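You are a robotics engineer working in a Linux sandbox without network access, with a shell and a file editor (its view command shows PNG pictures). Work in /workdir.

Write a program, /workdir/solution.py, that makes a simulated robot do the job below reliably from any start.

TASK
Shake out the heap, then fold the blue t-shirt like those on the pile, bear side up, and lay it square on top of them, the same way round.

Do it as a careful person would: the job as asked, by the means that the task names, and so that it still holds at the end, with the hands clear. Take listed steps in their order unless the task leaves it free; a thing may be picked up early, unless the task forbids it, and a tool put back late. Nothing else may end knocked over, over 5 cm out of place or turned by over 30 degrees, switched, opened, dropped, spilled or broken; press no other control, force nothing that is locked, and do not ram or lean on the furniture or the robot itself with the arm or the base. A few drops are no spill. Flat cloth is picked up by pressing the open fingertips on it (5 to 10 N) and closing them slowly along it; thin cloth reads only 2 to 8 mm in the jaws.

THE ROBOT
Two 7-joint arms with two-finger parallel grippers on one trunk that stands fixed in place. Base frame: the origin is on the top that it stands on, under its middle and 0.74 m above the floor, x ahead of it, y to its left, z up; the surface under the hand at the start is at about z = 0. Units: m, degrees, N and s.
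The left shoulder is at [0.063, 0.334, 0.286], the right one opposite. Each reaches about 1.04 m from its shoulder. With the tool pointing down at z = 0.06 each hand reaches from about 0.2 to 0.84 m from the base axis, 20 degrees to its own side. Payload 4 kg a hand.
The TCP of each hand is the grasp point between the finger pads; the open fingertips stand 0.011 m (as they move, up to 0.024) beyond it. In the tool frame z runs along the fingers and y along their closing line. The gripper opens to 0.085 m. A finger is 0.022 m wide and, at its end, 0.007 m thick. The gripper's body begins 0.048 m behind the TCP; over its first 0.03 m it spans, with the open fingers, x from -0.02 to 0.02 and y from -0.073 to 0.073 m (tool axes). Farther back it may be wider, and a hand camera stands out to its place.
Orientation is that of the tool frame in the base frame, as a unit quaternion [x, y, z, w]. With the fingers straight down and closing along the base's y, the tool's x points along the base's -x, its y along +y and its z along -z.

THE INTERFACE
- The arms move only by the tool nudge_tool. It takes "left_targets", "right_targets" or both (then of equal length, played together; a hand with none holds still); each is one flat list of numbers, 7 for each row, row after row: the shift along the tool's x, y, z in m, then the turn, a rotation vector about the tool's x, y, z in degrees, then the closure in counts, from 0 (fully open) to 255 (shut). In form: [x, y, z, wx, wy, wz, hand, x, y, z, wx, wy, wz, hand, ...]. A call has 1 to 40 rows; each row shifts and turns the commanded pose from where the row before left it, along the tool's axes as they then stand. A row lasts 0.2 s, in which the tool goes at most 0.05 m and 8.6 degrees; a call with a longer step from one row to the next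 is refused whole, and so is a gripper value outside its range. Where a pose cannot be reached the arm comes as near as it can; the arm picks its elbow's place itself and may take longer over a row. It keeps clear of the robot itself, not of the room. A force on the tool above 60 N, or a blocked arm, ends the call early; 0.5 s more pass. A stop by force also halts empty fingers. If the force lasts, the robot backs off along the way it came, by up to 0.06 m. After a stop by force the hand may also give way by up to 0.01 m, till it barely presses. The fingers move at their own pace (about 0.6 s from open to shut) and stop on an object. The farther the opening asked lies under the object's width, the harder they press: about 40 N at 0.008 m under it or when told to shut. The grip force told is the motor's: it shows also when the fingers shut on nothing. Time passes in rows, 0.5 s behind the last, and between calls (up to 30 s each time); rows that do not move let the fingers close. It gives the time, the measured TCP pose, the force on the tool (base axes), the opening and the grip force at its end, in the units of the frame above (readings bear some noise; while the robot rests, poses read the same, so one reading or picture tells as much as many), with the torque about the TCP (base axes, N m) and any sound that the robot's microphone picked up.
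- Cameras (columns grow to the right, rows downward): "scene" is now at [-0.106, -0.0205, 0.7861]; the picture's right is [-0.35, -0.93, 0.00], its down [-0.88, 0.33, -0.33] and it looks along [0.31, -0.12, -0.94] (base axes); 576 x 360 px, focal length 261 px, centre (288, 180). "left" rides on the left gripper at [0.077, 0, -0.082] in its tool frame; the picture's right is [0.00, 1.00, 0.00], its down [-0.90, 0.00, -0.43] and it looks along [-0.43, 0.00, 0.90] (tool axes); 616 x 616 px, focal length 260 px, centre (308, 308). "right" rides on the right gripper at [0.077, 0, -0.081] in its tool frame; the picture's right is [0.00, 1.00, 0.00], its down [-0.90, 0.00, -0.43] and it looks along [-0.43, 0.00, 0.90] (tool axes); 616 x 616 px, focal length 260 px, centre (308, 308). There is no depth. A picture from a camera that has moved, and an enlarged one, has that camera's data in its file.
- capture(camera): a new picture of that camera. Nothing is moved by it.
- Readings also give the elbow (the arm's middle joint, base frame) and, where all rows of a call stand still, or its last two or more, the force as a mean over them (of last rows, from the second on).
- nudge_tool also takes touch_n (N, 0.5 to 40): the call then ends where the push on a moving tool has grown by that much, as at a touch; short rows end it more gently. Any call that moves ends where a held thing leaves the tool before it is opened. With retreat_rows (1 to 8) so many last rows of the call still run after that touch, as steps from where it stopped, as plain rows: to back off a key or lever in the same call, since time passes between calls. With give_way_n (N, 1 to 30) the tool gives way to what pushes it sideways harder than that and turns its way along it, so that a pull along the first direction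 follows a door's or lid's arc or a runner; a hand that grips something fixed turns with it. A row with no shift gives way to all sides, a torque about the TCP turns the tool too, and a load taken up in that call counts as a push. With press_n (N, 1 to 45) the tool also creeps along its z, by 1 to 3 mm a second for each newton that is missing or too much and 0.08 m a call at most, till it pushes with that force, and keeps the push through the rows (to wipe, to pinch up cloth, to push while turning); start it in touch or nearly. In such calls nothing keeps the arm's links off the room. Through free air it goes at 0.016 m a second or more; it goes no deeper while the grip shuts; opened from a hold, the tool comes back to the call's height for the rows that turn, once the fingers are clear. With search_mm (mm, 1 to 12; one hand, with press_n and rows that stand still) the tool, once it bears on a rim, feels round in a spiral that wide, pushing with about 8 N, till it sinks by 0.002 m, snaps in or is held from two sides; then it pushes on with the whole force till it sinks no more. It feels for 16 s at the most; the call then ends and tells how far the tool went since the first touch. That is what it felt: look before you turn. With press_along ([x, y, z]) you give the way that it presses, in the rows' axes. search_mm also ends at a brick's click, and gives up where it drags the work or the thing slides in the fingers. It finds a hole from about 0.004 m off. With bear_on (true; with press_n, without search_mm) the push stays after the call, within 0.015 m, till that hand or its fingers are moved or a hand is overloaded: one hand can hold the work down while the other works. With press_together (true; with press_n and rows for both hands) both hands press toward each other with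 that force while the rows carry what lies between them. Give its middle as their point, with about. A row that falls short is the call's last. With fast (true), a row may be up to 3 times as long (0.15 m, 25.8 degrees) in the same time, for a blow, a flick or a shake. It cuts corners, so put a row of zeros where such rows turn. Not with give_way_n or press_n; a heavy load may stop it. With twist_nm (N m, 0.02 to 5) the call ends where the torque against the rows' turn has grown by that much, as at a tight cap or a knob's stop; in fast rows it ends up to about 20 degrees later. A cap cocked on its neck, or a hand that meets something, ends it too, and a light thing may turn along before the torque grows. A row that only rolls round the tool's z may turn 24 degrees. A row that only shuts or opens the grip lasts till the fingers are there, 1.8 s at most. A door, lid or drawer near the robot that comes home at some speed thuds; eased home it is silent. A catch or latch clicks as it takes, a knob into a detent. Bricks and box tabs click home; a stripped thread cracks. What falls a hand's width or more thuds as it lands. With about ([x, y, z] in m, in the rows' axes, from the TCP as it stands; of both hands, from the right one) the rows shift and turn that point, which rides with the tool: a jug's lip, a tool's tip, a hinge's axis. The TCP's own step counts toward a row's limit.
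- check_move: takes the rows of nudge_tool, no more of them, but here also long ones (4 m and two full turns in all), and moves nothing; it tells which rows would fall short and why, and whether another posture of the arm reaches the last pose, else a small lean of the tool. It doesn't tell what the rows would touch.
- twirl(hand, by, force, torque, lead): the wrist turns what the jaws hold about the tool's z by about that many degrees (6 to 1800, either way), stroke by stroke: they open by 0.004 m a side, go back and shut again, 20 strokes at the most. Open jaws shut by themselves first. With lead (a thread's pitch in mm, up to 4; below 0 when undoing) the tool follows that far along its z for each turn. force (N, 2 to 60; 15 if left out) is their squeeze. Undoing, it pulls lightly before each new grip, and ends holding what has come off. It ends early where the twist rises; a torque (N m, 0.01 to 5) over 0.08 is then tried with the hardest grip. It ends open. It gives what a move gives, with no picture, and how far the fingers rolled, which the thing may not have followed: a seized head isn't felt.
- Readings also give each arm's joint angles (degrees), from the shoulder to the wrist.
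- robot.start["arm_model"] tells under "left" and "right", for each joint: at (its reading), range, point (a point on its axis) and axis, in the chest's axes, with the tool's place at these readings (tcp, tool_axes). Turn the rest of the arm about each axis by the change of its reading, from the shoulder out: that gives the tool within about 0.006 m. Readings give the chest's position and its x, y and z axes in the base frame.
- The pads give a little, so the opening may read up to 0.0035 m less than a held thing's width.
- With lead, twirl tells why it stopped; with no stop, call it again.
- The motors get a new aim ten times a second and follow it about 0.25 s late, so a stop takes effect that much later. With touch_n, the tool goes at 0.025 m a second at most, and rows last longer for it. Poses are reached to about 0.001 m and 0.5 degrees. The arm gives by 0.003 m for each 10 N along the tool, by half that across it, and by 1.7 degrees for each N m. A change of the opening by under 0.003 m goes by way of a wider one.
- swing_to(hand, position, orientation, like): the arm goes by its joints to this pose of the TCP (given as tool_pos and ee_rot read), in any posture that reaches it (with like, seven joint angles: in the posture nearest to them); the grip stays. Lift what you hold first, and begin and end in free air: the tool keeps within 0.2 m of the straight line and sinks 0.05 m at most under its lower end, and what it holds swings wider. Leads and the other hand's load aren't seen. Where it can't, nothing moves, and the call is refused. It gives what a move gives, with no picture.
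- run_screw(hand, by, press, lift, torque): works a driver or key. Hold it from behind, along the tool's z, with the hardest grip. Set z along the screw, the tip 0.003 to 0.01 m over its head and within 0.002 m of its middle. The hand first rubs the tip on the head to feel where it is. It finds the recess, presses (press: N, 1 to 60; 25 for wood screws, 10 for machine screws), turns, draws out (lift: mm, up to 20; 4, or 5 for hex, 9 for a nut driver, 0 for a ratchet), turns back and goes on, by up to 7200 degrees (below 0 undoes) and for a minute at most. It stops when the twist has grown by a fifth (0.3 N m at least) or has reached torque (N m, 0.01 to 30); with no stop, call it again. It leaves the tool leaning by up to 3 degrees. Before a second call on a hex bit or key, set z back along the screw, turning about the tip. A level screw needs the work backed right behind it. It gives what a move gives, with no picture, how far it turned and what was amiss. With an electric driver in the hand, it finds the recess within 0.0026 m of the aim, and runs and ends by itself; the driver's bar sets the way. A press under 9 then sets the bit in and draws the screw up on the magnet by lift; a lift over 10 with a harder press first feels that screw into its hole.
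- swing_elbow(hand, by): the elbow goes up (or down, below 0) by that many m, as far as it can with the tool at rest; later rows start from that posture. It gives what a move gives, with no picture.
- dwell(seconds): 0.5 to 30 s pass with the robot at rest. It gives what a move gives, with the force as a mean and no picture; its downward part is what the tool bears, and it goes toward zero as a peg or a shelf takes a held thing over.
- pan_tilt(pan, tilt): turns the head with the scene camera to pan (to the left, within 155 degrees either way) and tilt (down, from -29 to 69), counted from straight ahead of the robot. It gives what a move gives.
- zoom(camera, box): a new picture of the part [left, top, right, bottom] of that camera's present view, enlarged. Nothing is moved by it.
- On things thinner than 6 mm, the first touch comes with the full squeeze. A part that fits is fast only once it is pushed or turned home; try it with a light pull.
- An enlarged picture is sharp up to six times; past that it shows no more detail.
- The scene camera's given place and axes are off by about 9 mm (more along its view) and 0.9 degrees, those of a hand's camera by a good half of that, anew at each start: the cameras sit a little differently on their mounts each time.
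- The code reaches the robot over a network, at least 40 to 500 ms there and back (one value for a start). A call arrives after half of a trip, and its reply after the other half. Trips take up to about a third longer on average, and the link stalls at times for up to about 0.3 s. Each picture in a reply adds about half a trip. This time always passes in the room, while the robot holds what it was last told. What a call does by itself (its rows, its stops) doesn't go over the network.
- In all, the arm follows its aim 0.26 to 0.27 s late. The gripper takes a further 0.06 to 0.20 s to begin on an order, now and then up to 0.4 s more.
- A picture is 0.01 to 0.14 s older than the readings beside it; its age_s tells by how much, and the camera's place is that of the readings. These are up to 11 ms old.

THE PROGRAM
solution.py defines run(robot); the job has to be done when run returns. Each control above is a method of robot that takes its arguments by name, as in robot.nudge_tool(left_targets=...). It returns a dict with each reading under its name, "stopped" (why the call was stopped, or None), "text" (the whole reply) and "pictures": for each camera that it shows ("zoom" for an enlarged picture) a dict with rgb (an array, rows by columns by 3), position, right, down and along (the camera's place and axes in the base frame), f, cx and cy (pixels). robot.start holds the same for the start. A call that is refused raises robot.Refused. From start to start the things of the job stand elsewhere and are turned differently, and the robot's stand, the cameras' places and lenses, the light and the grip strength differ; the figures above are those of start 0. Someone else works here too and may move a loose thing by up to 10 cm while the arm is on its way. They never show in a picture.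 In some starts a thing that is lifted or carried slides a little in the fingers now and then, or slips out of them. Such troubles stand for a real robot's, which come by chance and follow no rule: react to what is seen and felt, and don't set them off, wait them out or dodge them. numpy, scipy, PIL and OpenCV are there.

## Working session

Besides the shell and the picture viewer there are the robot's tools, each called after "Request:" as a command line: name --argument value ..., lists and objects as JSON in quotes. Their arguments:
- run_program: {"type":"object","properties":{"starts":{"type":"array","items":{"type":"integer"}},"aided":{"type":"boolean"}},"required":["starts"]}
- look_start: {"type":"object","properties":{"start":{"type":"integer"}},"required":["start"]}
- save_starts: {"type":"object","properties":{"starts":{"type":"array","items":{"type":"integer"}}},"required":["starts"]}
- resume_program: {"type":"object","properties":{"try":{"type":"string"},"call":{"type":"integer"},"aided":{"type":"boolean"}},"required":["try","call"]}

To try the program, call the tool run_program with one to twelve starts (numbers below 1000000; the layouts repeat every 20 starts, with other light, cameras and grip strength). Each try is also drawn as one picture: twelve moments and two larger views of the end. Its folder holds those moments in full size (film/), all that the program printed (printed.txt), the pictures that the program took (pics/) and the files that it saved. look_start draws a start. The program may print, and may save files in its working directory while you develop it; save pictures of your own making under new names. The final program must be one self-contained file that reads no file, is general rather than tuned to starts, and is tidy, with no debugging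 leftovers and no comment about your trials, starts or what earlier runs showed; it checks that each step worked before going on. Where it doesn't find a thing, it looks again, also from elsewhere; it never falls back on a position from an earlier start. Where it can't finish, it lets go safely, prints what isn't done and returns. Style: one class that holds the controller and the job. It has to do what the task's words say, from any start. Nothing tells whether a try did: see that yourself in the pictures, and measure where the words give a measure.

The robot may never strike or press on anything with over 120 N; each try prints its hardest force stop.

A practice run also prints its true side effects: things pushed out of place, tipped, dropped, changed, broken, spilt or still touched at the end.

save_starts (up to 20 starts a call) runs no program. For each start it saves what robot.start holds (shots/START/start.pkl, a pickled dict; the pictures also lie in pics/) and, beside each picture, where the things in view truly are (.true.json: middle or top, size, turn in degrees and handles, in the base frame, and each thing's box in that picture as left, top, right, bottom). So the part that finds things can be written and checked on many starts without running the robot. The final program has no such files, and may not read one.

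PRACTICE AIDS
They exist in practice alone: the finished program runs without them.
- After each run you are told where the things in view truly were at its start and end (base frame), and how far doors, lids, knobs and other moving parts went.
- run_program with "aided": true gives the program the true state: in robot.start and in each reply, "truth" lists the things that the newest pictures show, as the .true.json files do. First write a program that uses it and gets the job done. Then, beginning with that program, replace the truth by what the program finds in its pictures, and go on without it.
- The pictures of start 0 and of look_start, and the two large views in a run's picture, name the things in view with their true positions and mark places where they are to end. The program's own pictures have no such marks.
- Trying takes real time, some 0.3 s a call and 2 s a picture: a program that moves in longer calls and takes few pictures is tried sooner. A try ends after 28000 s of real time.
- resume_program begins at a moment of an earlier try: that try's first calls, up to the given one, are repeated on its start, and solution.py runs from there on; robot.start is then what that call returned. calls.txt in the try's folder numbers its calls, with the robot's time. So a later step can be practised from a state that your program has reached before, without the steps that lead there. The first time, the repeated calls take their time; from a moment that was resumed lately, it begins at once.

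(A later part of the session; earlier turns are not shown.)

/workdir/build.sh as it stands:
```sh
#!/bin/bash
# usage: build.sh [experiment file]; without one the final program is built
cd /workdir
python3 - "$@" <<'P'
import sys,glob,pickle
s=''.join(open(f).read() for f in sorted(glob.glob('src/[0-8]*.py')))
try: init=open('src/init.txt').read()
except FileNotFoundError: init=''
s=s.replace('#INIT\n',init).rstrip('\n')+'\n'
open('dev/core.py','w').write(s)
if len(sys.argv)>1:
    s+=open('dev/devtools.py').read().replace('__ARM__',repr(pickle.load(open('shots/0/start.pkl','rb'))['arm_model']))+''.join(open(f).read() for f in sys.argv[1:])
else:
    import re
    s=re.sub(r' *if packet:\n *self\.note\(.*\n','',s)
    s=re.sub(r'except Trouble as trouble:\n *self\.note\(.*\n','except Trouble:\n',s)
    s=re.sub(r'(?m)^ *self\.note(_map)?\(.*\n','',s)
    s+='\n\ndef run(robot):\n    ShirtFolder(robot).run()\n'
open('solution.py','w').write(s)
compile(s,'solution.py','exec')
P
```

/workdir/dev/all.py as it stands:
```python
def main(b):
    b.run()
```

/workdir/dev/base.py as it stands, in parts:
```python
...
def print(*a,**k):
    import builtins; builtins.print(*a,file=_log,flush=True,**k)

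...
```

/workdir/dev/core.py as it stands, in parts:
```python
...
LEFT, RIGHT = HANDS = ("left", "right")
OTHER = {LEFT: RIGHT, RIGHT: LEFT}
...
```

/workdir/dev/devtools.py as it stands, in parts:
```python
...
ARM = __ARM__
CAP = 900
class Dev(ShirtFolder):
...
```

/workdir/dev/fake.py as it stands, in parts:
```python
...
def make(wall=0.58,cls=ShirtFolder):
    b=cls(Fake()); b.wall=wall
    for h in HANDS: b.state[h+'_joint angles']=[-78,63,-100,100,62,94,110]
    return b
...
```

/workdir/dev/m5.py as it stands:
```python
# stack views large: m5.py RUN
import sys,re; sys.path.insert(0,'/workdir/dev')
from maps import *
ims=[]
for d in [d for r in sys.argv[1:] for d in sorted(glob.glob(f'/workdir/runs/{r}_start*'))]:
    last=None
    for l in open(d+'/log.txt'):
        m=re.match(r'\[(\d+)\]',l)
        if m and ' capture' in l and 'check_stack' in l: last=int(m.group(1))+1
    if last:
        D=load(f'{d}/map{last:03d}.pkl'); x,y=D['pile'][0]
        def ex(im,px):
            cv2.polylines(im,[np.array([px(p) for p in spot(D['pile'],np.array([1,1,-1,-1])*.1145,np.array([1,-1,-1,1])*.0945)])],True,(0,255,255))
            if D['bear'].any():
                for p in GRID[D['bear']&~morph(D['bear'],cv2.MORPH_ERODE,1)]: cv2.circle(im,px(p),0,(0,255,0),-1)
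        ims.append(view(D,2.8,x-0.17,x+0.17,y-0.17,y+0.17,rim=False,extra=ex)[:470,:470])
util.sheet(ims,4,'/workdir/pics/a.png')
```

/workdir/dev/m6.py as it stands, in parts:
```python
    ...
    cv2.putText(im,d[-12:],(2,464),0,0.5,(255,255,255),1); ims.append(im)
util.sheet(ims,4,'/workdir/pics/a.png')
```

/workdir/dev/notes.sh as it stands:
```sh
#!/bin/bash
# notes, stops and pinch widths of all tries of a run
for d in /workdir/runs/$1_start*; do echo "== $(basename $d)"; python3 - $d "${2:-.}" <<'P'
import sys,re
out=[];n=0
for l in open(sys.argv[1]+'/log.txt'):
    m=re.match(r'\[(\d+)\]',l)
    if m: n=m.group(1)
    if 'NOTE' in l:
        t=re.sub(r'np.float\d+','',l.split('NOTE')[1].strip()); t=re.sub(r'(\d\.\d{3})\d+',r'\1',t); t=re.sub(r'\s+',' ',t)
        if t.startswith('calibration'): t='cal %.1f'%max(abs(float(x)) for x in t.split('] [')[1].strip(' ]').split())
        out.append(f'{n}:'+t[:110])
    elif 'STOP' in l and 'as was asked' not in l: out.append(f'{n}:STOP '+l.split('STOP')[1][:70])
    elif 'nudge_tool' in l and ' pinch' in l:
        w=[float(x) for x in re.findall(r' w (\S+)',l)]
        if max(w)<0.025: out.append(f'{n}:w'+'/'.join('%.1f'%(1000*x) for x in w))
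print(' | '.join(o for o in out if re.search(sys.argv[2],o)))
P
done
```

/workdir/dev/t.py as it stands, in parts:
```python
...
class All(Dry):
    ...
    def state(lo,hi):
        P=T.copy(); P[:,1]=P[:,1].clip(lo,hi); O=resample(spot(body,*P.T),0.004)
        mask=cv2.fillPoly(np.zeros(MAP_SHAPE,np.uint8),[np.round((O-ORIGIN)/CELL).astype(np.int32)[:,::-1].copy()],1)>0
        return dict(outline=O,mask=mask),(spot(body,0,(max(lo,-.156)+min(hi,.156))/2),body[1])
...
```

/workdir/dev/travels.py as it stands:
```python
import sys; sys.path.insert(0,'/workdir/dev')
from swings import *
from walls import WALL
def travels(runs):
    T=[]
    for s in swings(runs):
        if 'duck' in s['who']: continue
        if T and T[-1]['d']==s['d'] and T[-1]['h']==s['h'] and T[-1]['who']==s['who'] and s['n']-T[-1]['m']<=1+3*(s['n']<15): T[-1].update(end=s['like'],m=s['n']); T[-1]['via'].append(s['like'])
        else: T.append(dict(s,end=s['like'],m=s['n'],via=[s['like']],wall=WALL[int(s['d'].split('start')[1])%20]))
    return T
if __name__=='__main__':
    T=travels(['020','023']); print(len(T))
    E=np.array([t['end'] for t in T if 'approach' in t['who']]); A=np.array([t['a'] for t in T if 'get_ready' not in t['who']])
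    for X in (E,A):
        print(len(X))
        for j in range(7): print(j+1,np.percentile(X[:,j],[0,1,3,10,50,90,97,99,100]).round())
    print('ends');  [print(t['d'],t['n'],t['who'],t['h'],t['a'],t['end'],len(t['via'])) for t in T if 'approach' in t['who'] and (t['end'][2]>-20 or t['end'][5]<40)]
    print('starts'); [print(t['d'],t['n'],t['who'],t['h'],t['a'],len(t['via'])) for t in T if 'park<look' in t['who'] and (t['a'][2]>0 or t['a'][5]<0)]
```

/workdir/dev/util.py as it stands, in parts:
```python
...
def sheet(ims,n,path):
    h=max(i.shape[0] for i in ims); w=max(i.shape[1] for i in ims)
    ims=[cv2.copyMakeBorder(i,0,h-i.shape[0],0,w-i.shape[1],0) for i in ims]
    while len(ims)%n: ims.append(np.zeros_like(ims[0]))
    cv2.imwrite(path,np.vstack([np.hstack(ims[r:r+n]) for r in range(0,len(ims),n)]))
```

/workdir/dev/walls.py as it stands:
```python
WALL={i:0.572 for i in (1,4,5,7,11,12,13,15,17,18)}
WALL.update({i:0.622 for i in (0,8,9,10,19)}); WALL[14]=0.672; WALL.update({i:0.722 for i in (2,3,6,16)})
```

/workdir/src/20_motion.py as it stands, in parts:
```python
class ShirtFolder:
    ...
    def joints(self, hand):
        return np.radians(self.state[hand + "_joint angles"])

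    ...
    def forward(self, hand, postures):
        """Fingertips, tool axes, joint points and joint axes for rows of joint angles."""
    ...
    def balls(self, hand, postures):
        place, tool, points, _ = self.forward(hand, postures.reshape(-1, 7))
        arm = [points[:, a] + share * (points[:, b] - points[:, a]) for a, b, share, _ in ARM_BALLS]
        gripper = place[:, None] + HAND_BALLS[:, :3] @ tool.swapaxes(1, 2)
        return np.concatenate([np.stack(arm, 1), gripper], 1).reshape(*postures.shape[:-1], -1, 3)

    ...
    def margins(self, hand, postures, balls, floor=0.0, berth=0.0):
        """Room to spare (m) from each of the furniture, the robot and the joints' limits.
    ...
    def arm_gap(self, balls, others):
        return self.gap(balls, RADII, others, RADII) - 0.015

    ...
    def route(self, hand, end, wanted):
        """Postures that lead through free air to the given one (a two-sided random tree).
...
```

```bash
cd /workdir && cat > dev/retravel.py <<'E'
# replan the recorded travels with the present router: retravel.py RUN...
import os; os.environ['OMP_NUM_THREADS']=os.environ['OPENBLAS_NUM_THREADS']='1'
import sys,time; sys.path.insert(0,'/workdir/dev')
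from travels import *
from fake import *
from multiprocessing import Pool
N='shelf wall handle side back low floor post own joint arms tip'.split()
def audit(b,h,a,via):
    P=[a]+list(via); line=np.vstack([np.linspace(p,q,20) for p,q in zip(P,P[1:])]); B=b.balls(h,line)
    return np.vstack([b.margins(h,line,B,0.11),b.arm_gap(B,b.balls(OTHER[h],b.joints(OTHER[h]))),b.wall-b.forward(h,line)[0][:,0]]).min(1)
def job(t):
    if t['other'] is None: return
    b=make(t['wall']+0.003); h=dict(l=LEFT,r=RIGHT)[t['h']]; b.state[h+'_joint angles']=t['a']; b.state[OTHER[h]+'_joint angles']=t['other']
    old=audit(b,h,np.radians(t['a']),np.radians(t['via'])); t0=time.process_time()
    for k,w in enumerate(np.linspace(0.025,0.005,9)):
        try: r=b.route(h,np.radians(t['end']),w); break
        except Trouble: r=None
    if r is None: print('FAIL',t); return
    ln=lambda v:np.abs(np.diff([np.radians(t['a'])]+list(v),axis=0))[:,:6].max(1).sum()
    return old,audit(b,h,np.radians(t['a']),r),k,time.process_time()-t0,ln(np.radians(t['via'])),ln(r)
with Pool() as p: R=[r for r in p.map(job,travels(sys.argv[1:]),8) if r]
old,new,k,cpu,l0,l1=map(np.array,zip(*R)); print(len(R),'retries',np.bincount(k),'cpu',np.percentile(cpu,[50,90,99,100]),'length',l0.mean(),l1.mean())
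for j,n in enumerate(N): print(n,np.sort(old[:,j])[[0,2,10,40]],np.sort(new[:,j])[[0,2,10,40]])
E
time python3 dev/retravel.py 023 024 | cut -c1-300
```

```text
1157 retries [1129   10    9    3    3    1    0    1    1] cpu [ 0.003  0.246  2.903 10.359] length 1.4352881792524155 1.3982341737825972
shelf [-0.153 -0.019  0.01   0.019] [0.002 0.008 0.012 0.02 ]
wall [-0.011  0.008  0.012  0.018] [-0.011  0.009  0.012  0.019]
handle [0.015 0.021 0.027 0.038] [0.017 0.018 0.029 0.04 ]
side [0.057 0.13  0.17  0.213] [0.135 0.171 0.201 0.22 ]
back [0.091 0.207 0.245 0.313] [0.227 0.233 0.262 0.371]
low [0.025 0.045 0.083 0.105] [0.026 0.073 0.09  0.105]
floor [-0.01  -0.004 -0.002  0.022] [-0.01  -0.004 -0.002  0.024]
post [0.009 0.024 0.057 0.076] [0.009 0.024 0.055 0.077]
own [0.014 0.025 0.037 0.055] [0.018 0.029 0.038 0.058]
joint [0.008 0.011 0.016 0.019] [0.006 0.009 0.016 0.019]
arms [-0.003  0.017  0.022  0.029] [0.011 0.018 0.022 0.029]
tip [0.01  0.013 0.016 0.031] [0.011 0.013 0.016 0.035]
real	1m30.789s
user	2m59.065s
sys	0m0.409s
```

```bash
cd /workdir && cat > dev/m7.py <<'E'
# the head camera's close-ups of tries: m7.py SIZE COLS TRY...
import sys,glob,os; sys.path.insert(0,'/workdir/dev')
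import util,cv2
ims=[];S=int(sys.argv[1])
for d in sys.argv[3:]:
  for f in sorted(glob.glob(f'/workdir/runs/{d}/pics/*_zoom.png'),key=lambda f:int(os.path.basename(f).split('_')[0]))[5:]:
    im=cv2.imread(f); s=min(S/im.shape[1],0.66*S/im.shape[0]); im=cv2.resize(im,None,fx=s,fy=s,interpolation=cv2.INTER_AREA); cv2.putText(im,d[-3:]+':'+os.path.basename(f).split('_')[0],(2,14),0,0.45,(255,255,255),1); ims.append(im)
util.sheet(ims,int(sys.argv[2]),'/workdir/pics/a.png')
E
python3 dev/m7.py 210 9 025_start207 025_start210
```

```text
(no output)
```

View /workdir/pics/a.png

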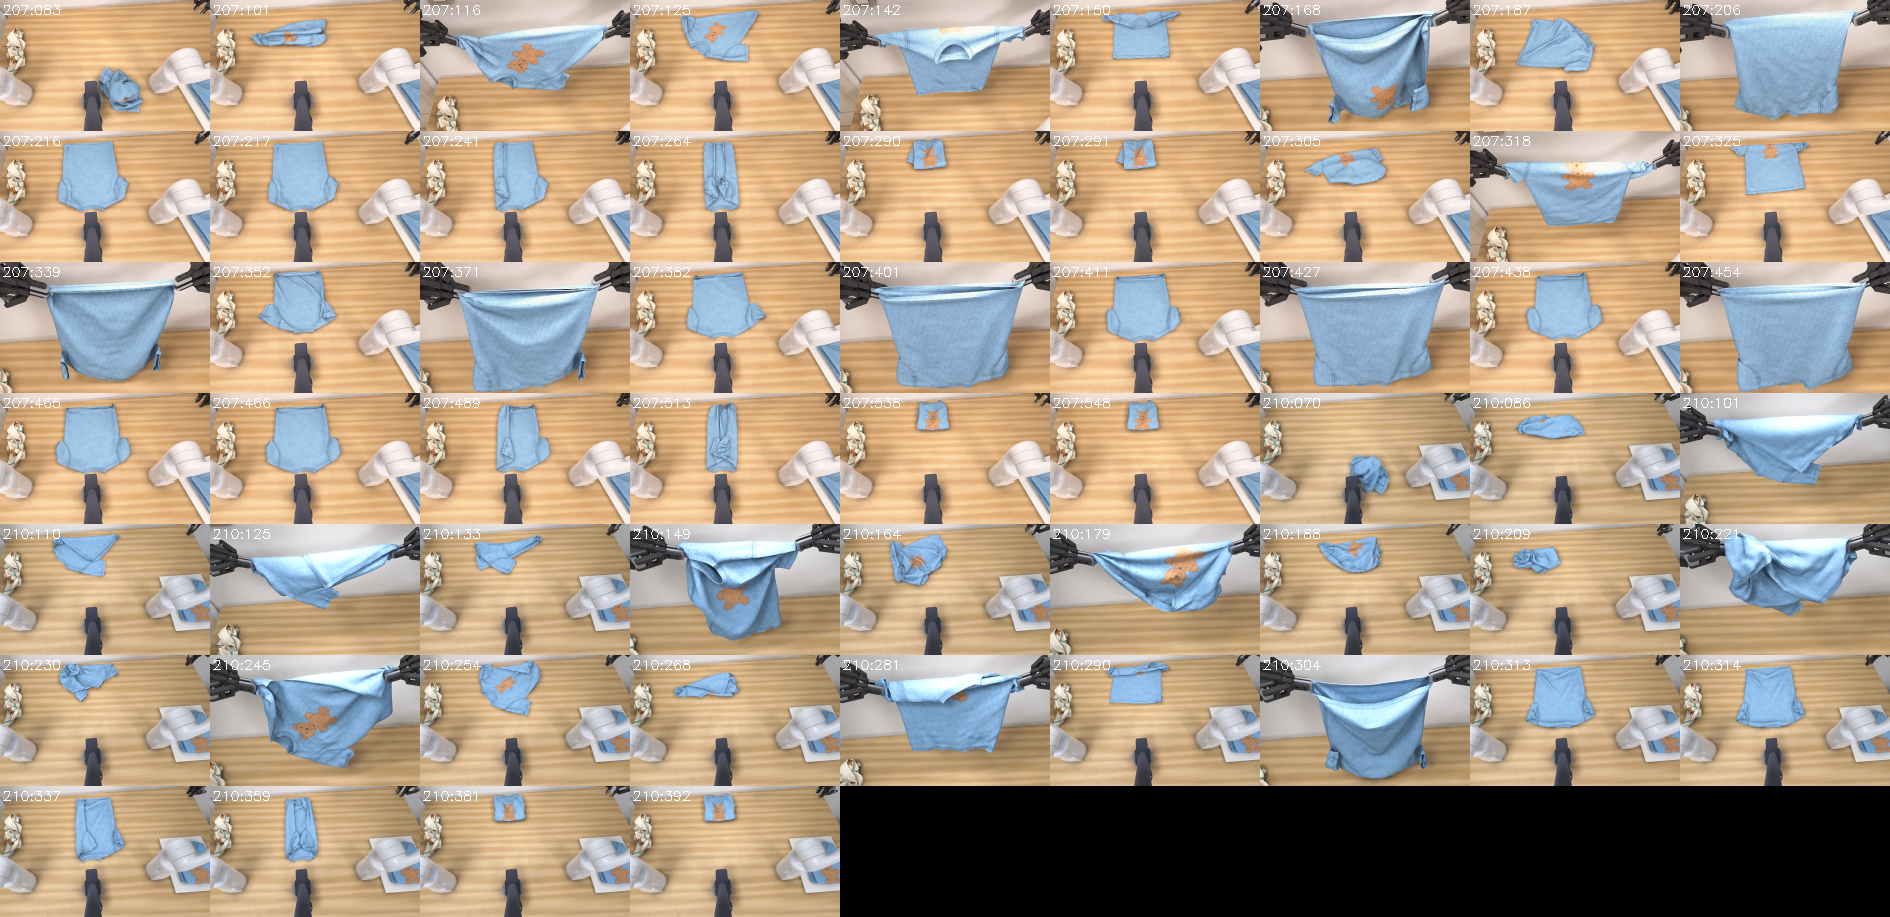

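```bash
cd /workdir && sed -i 's/^CAP = 900/CAP = 2200/; s/(.leant., .hardest., /("leant", /' dev/devtools.py && ./build.sh dev/all.py
```

```text
(no output)
```

Request:
run_program --starts '[212,213,214,215,216,217,218,219,221,222,224,225]' --aided true

```text
start 212: the program ran to its end; ended at 685 s after 310 calls; force stops 0; side effects: none; picture: runs/036_start212/film.png
truly, at the start (base frame, m): blue t-shirt middle [0.041, -0.137, 0.032], its own corners (two of the hem, then the upper outer ends) [[0.045, -0.216, 0.001], [0.036, -0.144, 0.001], [0.139, -0.088, 0.001], [-0.036, -0.192, 0.001]], the middle of its top edge [0.063, -0.053, 0.005], 21% lying open
truly, at the end (base frame, m): blue t-shirt middle [0.004, -0.572, 0.063], its own corners (two of the hem, then the upper outer ends) [[0.102, -0.526, 0.061], [0.104, -0.632, 0.055], [-0.031, -0.624, 0.062], [0.02, -0.608, 0.065]], the middle of its top edge [0.119, -0.576, 0.059], 29% lying open; guest towel middle [0.297, 0.399, 0.023], its own corners [[0.422, 0.428, 0.001], [0.309, 0.44, 0.004], [0.151, 0.456, 0.003], [0.284, 0.356, 0.017]], 18% lying open; folded blue t-shirt middle [-0.002, -0.572, 0.04], turned -91.0 degrees; folded blue t-shirt middle [0.008, -0.57, 0.019], turned -94.0 degrees; stacking board middle [0.004, -0.568, 0.005], turned -92.0 degrees

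start 213: the program ran to its end; ended at 2200 s after 893 calls; force stops 0; side effects: none; picture: runs/036_start213/film.png
truly, at the start (base frame, m): blue t-shirt middle [0.041, -0.137, 0.032], its own corners (two of the hem, then the upper outer ends) [[0.046, -0.216, 0.001], [0.036, -0.144, 0.001], [0.139, -0.088, 0.001], [-0.036, -0.192, 0.001]], the middle of its top edge [0.063, -0.053, 0.005], 21% lying open; folded blue t-shirt middle [0.074, -0.551, 0.04], turned -76.0 degrees; folded blue t-shirt middle [0.084, -0.539, 0.019], turned -78.0 degrees; stacking board middle [0.078, -0.546, 0.005], turned -77.0 degrees
truly, at the end (base frame, m): blue t-shirt middle [0.345, -0.005, 0.012], its own corners (two of the hem, then the upper outer ends) [[0.227, 0.214, 0.006], [0.447, 0.132, 0.001], [0.447, -0.03, 0.012], [0.267, -0.122, 0.034]], the middle of its top edge [0.355, -0.164, 0.002], 58% lying open; guest towel middle [0.297, 0.399, 0.023], its own corners [[0.422, 0.428, 0.001], [0.309, 0.441, 0.004], [0.151, 0.456, 0.003], [0.284, 0.357, 0.017]], 18% lying open
n=Rotation.from_matrix(tool).as_quat().tolist(),
                      like=np.degrees(posture).tolist())
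  File "solution.py", line 1356, in call
    if s.state['t'] > s.t0 + CAP: raise RuntimeError('time cap')
                                  ^^^^^^^^^^^^^^^^^^^^^^^^^^^^^^
RuntimeError: time cap

start 214: the program ran to its end; ended at 464 s after 210 calls; force stops 0; side effects: none; picture: runs/036_start214/film.png
truly, at the start (base frame, m): blue t-shirt middle [0.159, -0.043, 0.032], its own corners (two of the hem, then the upper outer ends) [[0.155, 0.036, 0.001], [0.164, -0.036, 0.001], [0.061, -0.092, 0.001], [0.236, 0.012, 0.001]], the middle of its top edge [0.137, -0.127, 0.005], 20% lying open; folded blue t-shirt middle [0.194, -0.525, 0.04], turned -91.0 degrees
truly, at the end (base frame, m): blue t-shirt middle [0.206, -0.533, 0.065], its own corners (two of the hem, then the upper outer ends) [[0.257, -0.52, 0.069], [0.298, -0.543, 0.063], [0.212, -0.571, 0.06], [0.25, -0.459, 0.078]], the middle of its top edge [0.323, -0.52, 0.06], 30% lying open; guest towel middle [0.397, 0.499, 0.023], its own corners [[0.522, 0.528, 0.001], [0.409, 0.541, 0.004], [0.251, 0.556, 0.003], [0.384, 0.457, 0.017]], 18% lying open; folded blue t-shirt middle [0.193, -0.525, 0.04], turned -91.0 degrees; folded blue t-shirt middle [0.204, -0.523, 0.019], turned -94.0 degrees; stacking board middle [0.199, -0.52, 0.005], turned -93.0 degrees

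start 215: the program ran to its end; ended at 637 s after 271 calls; force stops 0; side effects: none; picture: runs/036_start215/film.png
truly, at the start (base frame, m): blue t-shirt middle [0.041, -0.137, 0.032], its own corners (two of the hem, then the upper outer ends) [[0.046, -0.216, 0.001], [0.036, -0.144, 0.001], [0.139, -0.088, 0.001], [-0.036, -0.192, 0.001]], the middle of its top edge [0.063, -0.053, 0.005], 21% lying open; folded blue t-shirt middle [-0.007, -0.575, 0.04], turned -87.0 degrees; folded blue t-shirt middle [0.004, -0.57, 0.019], turned -90.0 degrees
truly, at the end (base frame, m): blue t-shirt middle [-0.011, -0.576, 0.064], its own corners (two of the hem, then the upper outer ends) [[0.094, -0.559, 0.06], [0.09, -0.629, 0.065], [-0.022, -0.58, 0.064], [-0.042, -0.517, 0.059]], the middle of its top edge [0.091, -0.596, 0.058], 28% lying open; guest towel middle [0.297, 0.399, 0.023], its own corners [[0.422, 0.428, 0.001], [0.309, 0.441, 0.004], [0.151, 0.456, 0.003], [0.284, 0.357, 0.017]], 18% lying open; folded blue t-shirt middle [-0.007, -0.575, 0.04], turned -87.0 degrees; folded blue t-shirt middle [0.004, -0.57, 0.019], turned -90.0 degrees; stacking board middle [-0.002, -0.57, 0.005], turned -88.0 degrees

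start 216: the program ran to its end; ended at 518 s after 238 calls; force stops 0; side effects: none; picture: runs/036_start216/film.png
truly, at the start (base frame, m): blue t-shirt middle [0.191, -0.187, 0.032], its own corners (two of the hem, then the upper outer ends) [[0.195, -0.266, 0.001], [0.186, -0.194, 0.001], [0.289, -0.138, 0.001], [0.114, -0.242, 0.001]], the middle of its top edge [0.213, -0.103, 0.005], 21% lying open; folded blue t-shirt middle [0.135, -0.613, 0.04], turned -65.0 degrees; folded blue t-shirt middle [0.142, -0.607, 0.019], turned -68.0 degrees; stacking board middle [0.138, -0.607, 0.005], turned -66.0 degrees
truly, at the end (base frame, m): blue t-shirt middle [0.135, -0.622, 0.066], its own corners (two of the hem, then the upper outer ends) [[0.171, -0.589, 0.062], [0.219, -0.598, 0.067], [0.14, -0.66, 0.069], [0.158, -0.536, 0.07]], the middle of its top edge [0.248, -0.591, 0.055], 28% lying open; guest towel middle [0.447, 0.349, 0.023], its own corners [[0.572, 0.378, 0.001], [0.459, 0.39, 0.004], [0.301, 0.406, 0.003], [0.434, 0.306, 0.017]], 18% lying open; folded blue t-shirt middle [0.135, -0.613, 0.04], turned -65.0 degrees; folded blue t-shirt middle [0.142, -0.607, 0.019], turned -68.0 degrees; stacking board middle [0.138, -0.607, 0.005], turned -66.0 degrees

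start 217: the program ran to its end; ended at 694 s after 289 calls; force stops 0; side effects: none; picture: runs/036_start217/film.png
truly, at the start (base frame, m): blue t-shirt middle [0.041, -0.137, 0.032], its own corners (two of the hem, then the upper outer ends) [[0.046, -0.216, 0.001], [0.036, -0.144, 0.001], [0.139, -0.088, 0.001], [-0.036, -0.192, 0.001]], the middle of its top edge [0.063, -0.053, 0.005], 21% lying open
truly, at the end (base frame, m): blue t-shirt middle [0.073, -0.584, 0.064], its own corners (two of the hem, then the upper outer ends) [[0.156, -0.553, 0.071], [0.186, -0.612, 0.061], [0.048, -0.569, 0.064], [0.086, -0.516, 0.083]], the middle of its top edge [0.171, -0.556, 0.074], 28% lying open; guest towel middle [0.297, 0.399, 0.023], its own corners [[0.422, 0.428, 0.001], [0.309, 0.441, 0.004], [0.151, 0.456, 0.003], [0.284, 0.357, 0.017]], 18% lying open; folded blue t-shirt middle [0.091, -0.591, 0.04], turned -72.0 degrees; folded blue t-shirt middle [0.1, -0.58, 0.019], turned -74.0 degrees; stacking board middle [0.094, -0.585, 0.005], turned -73.0 degrees

start 218: the program ran to its end; ended at 572 s after 260 calls; force stops 0; side effects: none; picture: runs/036_start218/film.png
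truly, at the start (base frame, m): blue t-shirt middle [0.041, -0.137, 0.032], its own corners (two of the hem, then the upper outer ends) [[0.045, -0.216, 0.001], [0.036, -0.144, 0.001], [0.139, -0.088, 0.001], [-0.036, -0.192, 0.001]], the middle of its top edge [0.063, -0.053, 0.005], 21% lying open; folded blue t-shirt middle [-0.012, -0.594, 0.04], turned -111.0 degrees; folded blue t-shirt middle [-0.003, -0.59, 0.019], turned -114.0 degrees; stacking board middle [-0.006, -0.592, 0.005], turned -113.0 degrees
truly, at the end (base frame, m): blue t-shirt middle [-0.011, -0.598, 0.066], its own corners (two of the hem, then the upper outer ends) [[0.093, -0.598, 0.058], [0.062, -0.676, 0.063], [-0.056, -0.625, 0.06], [0.002, -0.525, 0.059]], the middle of its top edge [0.081, -0.644, 0.054], 26% lying open; guest towel middle [0.297, 0.399, 0.023], its own corners [[0.422, 0.428, 0.001], [0.309, 0.44, 0.004], [0.151, 0.456, 0.003], [0.284, 0.356, 0.017]], 18% lying open; folded blue t-shirt middle [-0.012, -0.594, 0.04], turned -111.0 degrees; folded blue t-shirt middle [-0.003, -0.59, 0.019], turned -114.0 degrees; stacking board middle [-0.006, -0.592, 0.005], turned -113.0 degrees

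start 219: the program ran to its end; ended at 672 s after 257 calls; force stops 0; side effects: none; picture: runs/036_start219/film.png
truly, at the start (base frame, m): blue t-shirt middle [0.109, -0.093, 0.032], its own corners (two of the hem, then the upper outer ends) [[0.105, -0.014, 0.001], [0.114, -0.086, 0.001], [0.011, -0.142, 0.001], [0.186, -0.038, 0.001]], the middle of its top edge [0.087, -0.177, 0.005], 20% lying open; folded blue t-shirt middle [0.041, -0.554, 0.04], turned -77.0 degrees; folded blue t-shirt middle [0.051, -0.542, 0.019], turned -80.0 degrees
truly, at the end (base frame, m): blue t-shirt middle [0.036, -0.531, 0.062], its own corners (two of the hem, then the upper outer ends) [[0.121, -0.473, 0.06], [0.139, -0.536, 0.065], [0.037, -0.504, 0.059], [0.016, -0.485, 0.06]], the middle of its top edge [0.142, -0.512, 0.055], 29% lying open; guest towel middle [0.347, 0.449, 0.023], its own corners [[0.472, 0.478, 0.001], [0.359, 0.49, 0.004], [0.201, 0.506, 0.003], [0.334, 0.406, 0.017]], 18% lying open; folded blue t-shirt middle [0.04, -0.554, 0.04], turned -77.0 degrees; folded blue t-shirt middle [0.051, -0.542, 0.019], turned -80.0 degrees; stacking board middle [0.045, -0.548, 0.005], turned -78.0 degrees

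start 221: the program ran to its end; ended at 1277 s after 546 calls; force stops 0; side effects: none; picture: runs/036_start221/film.png
truly, at the start (base frame, m): blue t-shirt middle [0.041, -0.137, 0.032], its own corners (two of the hem, then the upper outer ends) [[0.045, -0.216, 0.001], [0.036, -0.144, 0.001], [0.139, -0.088, 0.001], [-0.036, -0.192, 0.001]], the middle of its top edge [0.063, -0.053, 0.005], 21% lying open
truly, at the end (base frame, m): blue t-shirt middle [-0.006, -0.561, 0.066], its own corners (two of the hem, then the upper outer ends) [[0.074, -0.565, 0.062], [0.05, -0.609, 0.068], [-0.027, -0.566, 0.063], [0.029, -0.507, 0.071]], the middle of its top edge [0.118, -0.593, 0.05], 29% lying open; guest towel middle [0.297, 0.399, 0.023], its own corners [[0.422, 0.428, 0.001], [0.309, 0.44, 0.004], [0.151, 0.456, 0.003], [0.284, 0.356, 0.017]], 18% lying open; folded blue t-shirt middle [-0.011, -0.568, 0.04], turned -112.0 degrees; folded blue t-shirt middle [-0.002, -0.564, 0.019], turned -114.0 degrees; stacking board middle [-0.004, -0.566, 0.005], turned -113.0 degrees

start 222: the program ran to its end; ended at 510 s after 219 calls; force stops 0; side effects: none; picture: runs/036_start222/film.png
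truly, at the start (base frame, m): blue t-shirt middle [0.191, -0.187, 0.032], its own corners (two of the hem, then the upper outer ends) [[0.196, -0.266, 0.001], [0.186, -0.194, 0.001], [0.289, -0.137, 0.001], [0.114, -0.242, 0.001]], the middle of its top edge [0.213, -0.103, 0.005], 21% lying open; folded blue t-shirt middle [0.253, -0.599, 0.04], turned -69.0 degrees; folded blue t-shirt middle [0.261, -0.59, 0.019], turned -72.0 degrees; stacking board middle [0.256, -0.593, 0.005], turned -71.0 degrees
truly, at the end (base frame, m): blue t-shirt middle [0.26, -0.6, 0.063], its own corners (two of the hem, then the upper outer ends) [[0.327, -0.531, 0.061], [0.359, -0.615, 0.06], [0.269, -0.61, 0.055], [0.287, -0.592, 0.056]], the middle of its top edge [0.371, -0.564, 0.047], 31% lying open; guest towel middle [0.447, 0.349, 0.023], its own corners [[0.572, 0.378, 0.001], [0.459, 0.391, 0.004], [0.301, 0.406, 0.003], [0.434, 0.307, 0.017]], 18% lying open; folded blue t-shirt middle [0.253, -0.599, 0.04], turned -69.0 degrees; folded blue t-shirt middle [0.261, -0.59, 0.019], turned -72.0 degrees; stacking board middle [0.256, -0.593, 0.005], turned -71.0 degrees

start 224: the program ran to its end; ended at 1323 s after 530 calls; force stops 0; side effects: none; picture: runs/036_start224/film.png
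truly, at the start (base frame, m): blue t-shirt middle [0.041, -0.137, 0.032], its own corners (two of the hem, then the upper outer ends) [[0.045, -0.216, 0.001], [0.036, -0.144, 0.001], [0.139, -0.088, 0.001], [-0.036, -0.192, 0.001]], the middle of its top edge [0.063, -0.053, 0.005], 21% lying open; folded blue t-shirt middle [0.025, -0.587, 0.04], turned -109.0 degrees; folded blue t-shirt middle [0.034, -0.584, 0.019], turned -112.0 degrees; stacking board middle [0.031, -0.584, 0.005], turned -111.0 degrees
truly, at the end (base frame, m): blue t-shirt middle [0.024, -0.591, 0.065], its own corners (two of the hem, then the upper outer ends) [[0.151, -0.566, 0.069], [0.119, -0.655, 0.061], [-0.018, -0.617, 0.065], [0.01, -0.548, 0.073]], the middle of its top edge [0.112, -0.626, 0.063], 27% lying open; guest towel middle [0.297, 0.399, 0.023], its own corners [[0.422, 0.428, 0.001], [0.309, 0.44, 0.004], [0.151, 0.456, 0.003], [0.284, 0.356, 0.017]], 18% lying open; folded blue t-shirt middle [0.025, -0.587, 0.04], turned -109.0 degrees; folded blue t-shirt middle [0.034, -0.584, 0.019], turned -112.0 degrees; stacking board middle [0.031, -0.584, 0.005], turned -111.0 degrees

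start 225: the program ran to its end; ended at 621 s after 279 calls; force stops 0; side effects: none; picture: runs/036_start225/film.png
truly, at the start (base frame, m): blue t-shirt middle [0.041, -0.137, 0.032], its own corners (two of the hem, then the upper outer ends) [[0.045, -0.216, 0.001], [0.036, -0.144, 0.001], [0.139, -0.088, 0.001], [-0.036, -0.192, 0.001]], the middle of its top edge [0.063, -0.053, 0.005], 21% lying open
truly, at the end (base frame, m): blue t-shirt middle [0.005, -0.64, 0.064], its own corners (two of the hem, then the upper outer ends) [[0.096, -0.587, 0.063], [0.106, -0.648, 0.06], [-0.013, -0.648, 0.062], [-0.023, -0.602, 0.059]], the middle of its top edge [0.111, -0.617, 0.057], 26% lying open; guest towel middle [0.297, 0.399, 0.023], its own corners [[0.422, 0.428, 0.001], [0.309, 0.44, 0.004], [0.151, 0.456, 0.003], [0.284, 0.356, 0.017]], 18% lying open; folded blue t-shirt middle [0.001, -0.635, 0.04], turned -81.0 degrees; folded blue t-shirt middle [0.012, -0.624, 0.019], turned -83.0 degrees; stacking board middle [0.006, -0.63, 0.005], turned -82.0 degrees
```

```bash
cd /workdir; dev/notes.sh 036 'trouble|again|fill|stacked' | cut -c1-700; python3 dev/m7.py 170 11 036_start213; cp pics/a.png pics/b.png; python3 dev/m5.py 036
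```

```text
== 036_start212
123:trouble stopped in row 6 (right hand): the held thing left the tool; the commanded pose is now the measured on | 271:fill 0.893 | 309:stacked -0.040 0.013 -6.906 0.0
== 036_start213
100:trouble stopped in row 7 (left hand): the held thing left the tool; the commanded pose is now the measured one | 275:trouble the right hand caught no cloth | 298:trouble the left hand caught no cloth | 322:trouble the right hand caught no cloth | 350:trouble the right hand caught no cloth | 380:trouble the right hand caught no cloth | 407:trouble the right hand caught no cloth | 434:trouble the left hand caught no cloth | 457:trouble the left hand caught no cloth | 479:trouble the left hand caught no cloth | 501:trouble the left hand caught no cloth | 522:trouble the left hand caught no cloth | 543:trouble the left hand caught no cloth | 567:trouble the left hand caught no cloth | 591:tr
== 036_start214
170:fill 0.893 | 208:stacked -0.038 0.004 13.029 0.0
== 036_start215
232:fill 0.921 | 269:stacked -0.042 -0.001 -5.834 0.0
== 036_start216
201:fill 0.886 | 236:stacked -0.042 -0.006 -4.810 0.0
== 036_start217
148:trouble the right hand caught no cloth | 248:fill 0.890 | 287:stacked -0.057 0.019 4.708 0.0
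== 036_start218
224:fill 0.909 | 259:stacked -0.036 -0.002 -1.378 0.0
== 036_start219
124:trouble stopped in row 31 (right hand): the held thing left the tool; the commanded pose is now the measured o | 218:fill 0.905 | 256:stacked -0.040 0.017 4.290 0.000
== 036_start221
236:trouble stopped in row 5 (right hand): the arm was blocked (arm near the robot's body); the commanded pose is  | 252:trouble stopped in row 6 (right hand): the arm was blocked (arm near the robot's body); the commanded pose is  | 268:trouble stopped in row 6 (right hand): the arm was blocked (arm near the robot's body); the commanded pose is  | 287:trouble the left hand fell short | 297:again do_job the shirt did not fold as it should | 336:trouble the right hand caught no cloth | 510:fill 0.912 | 543:stacked -0.039 0.013 4.976 0.0
== 036_start222
182:fill 0.932 | 217:stacked -0.039 -0.006 -0.584 0.0
== 036_start224
125:trouble stopped in row 14 (right hand): the held thing left the tool; the commanded pose is now the measured o | 437:trouble the right hand holds no cloth | 493:fill 0.913 | 529:stacked -0.047 -0.000 5.310 0.0
== 036_start225
239:fill 0.950 | 277:stacked -0.031 -0.005 5.215 0.0
```

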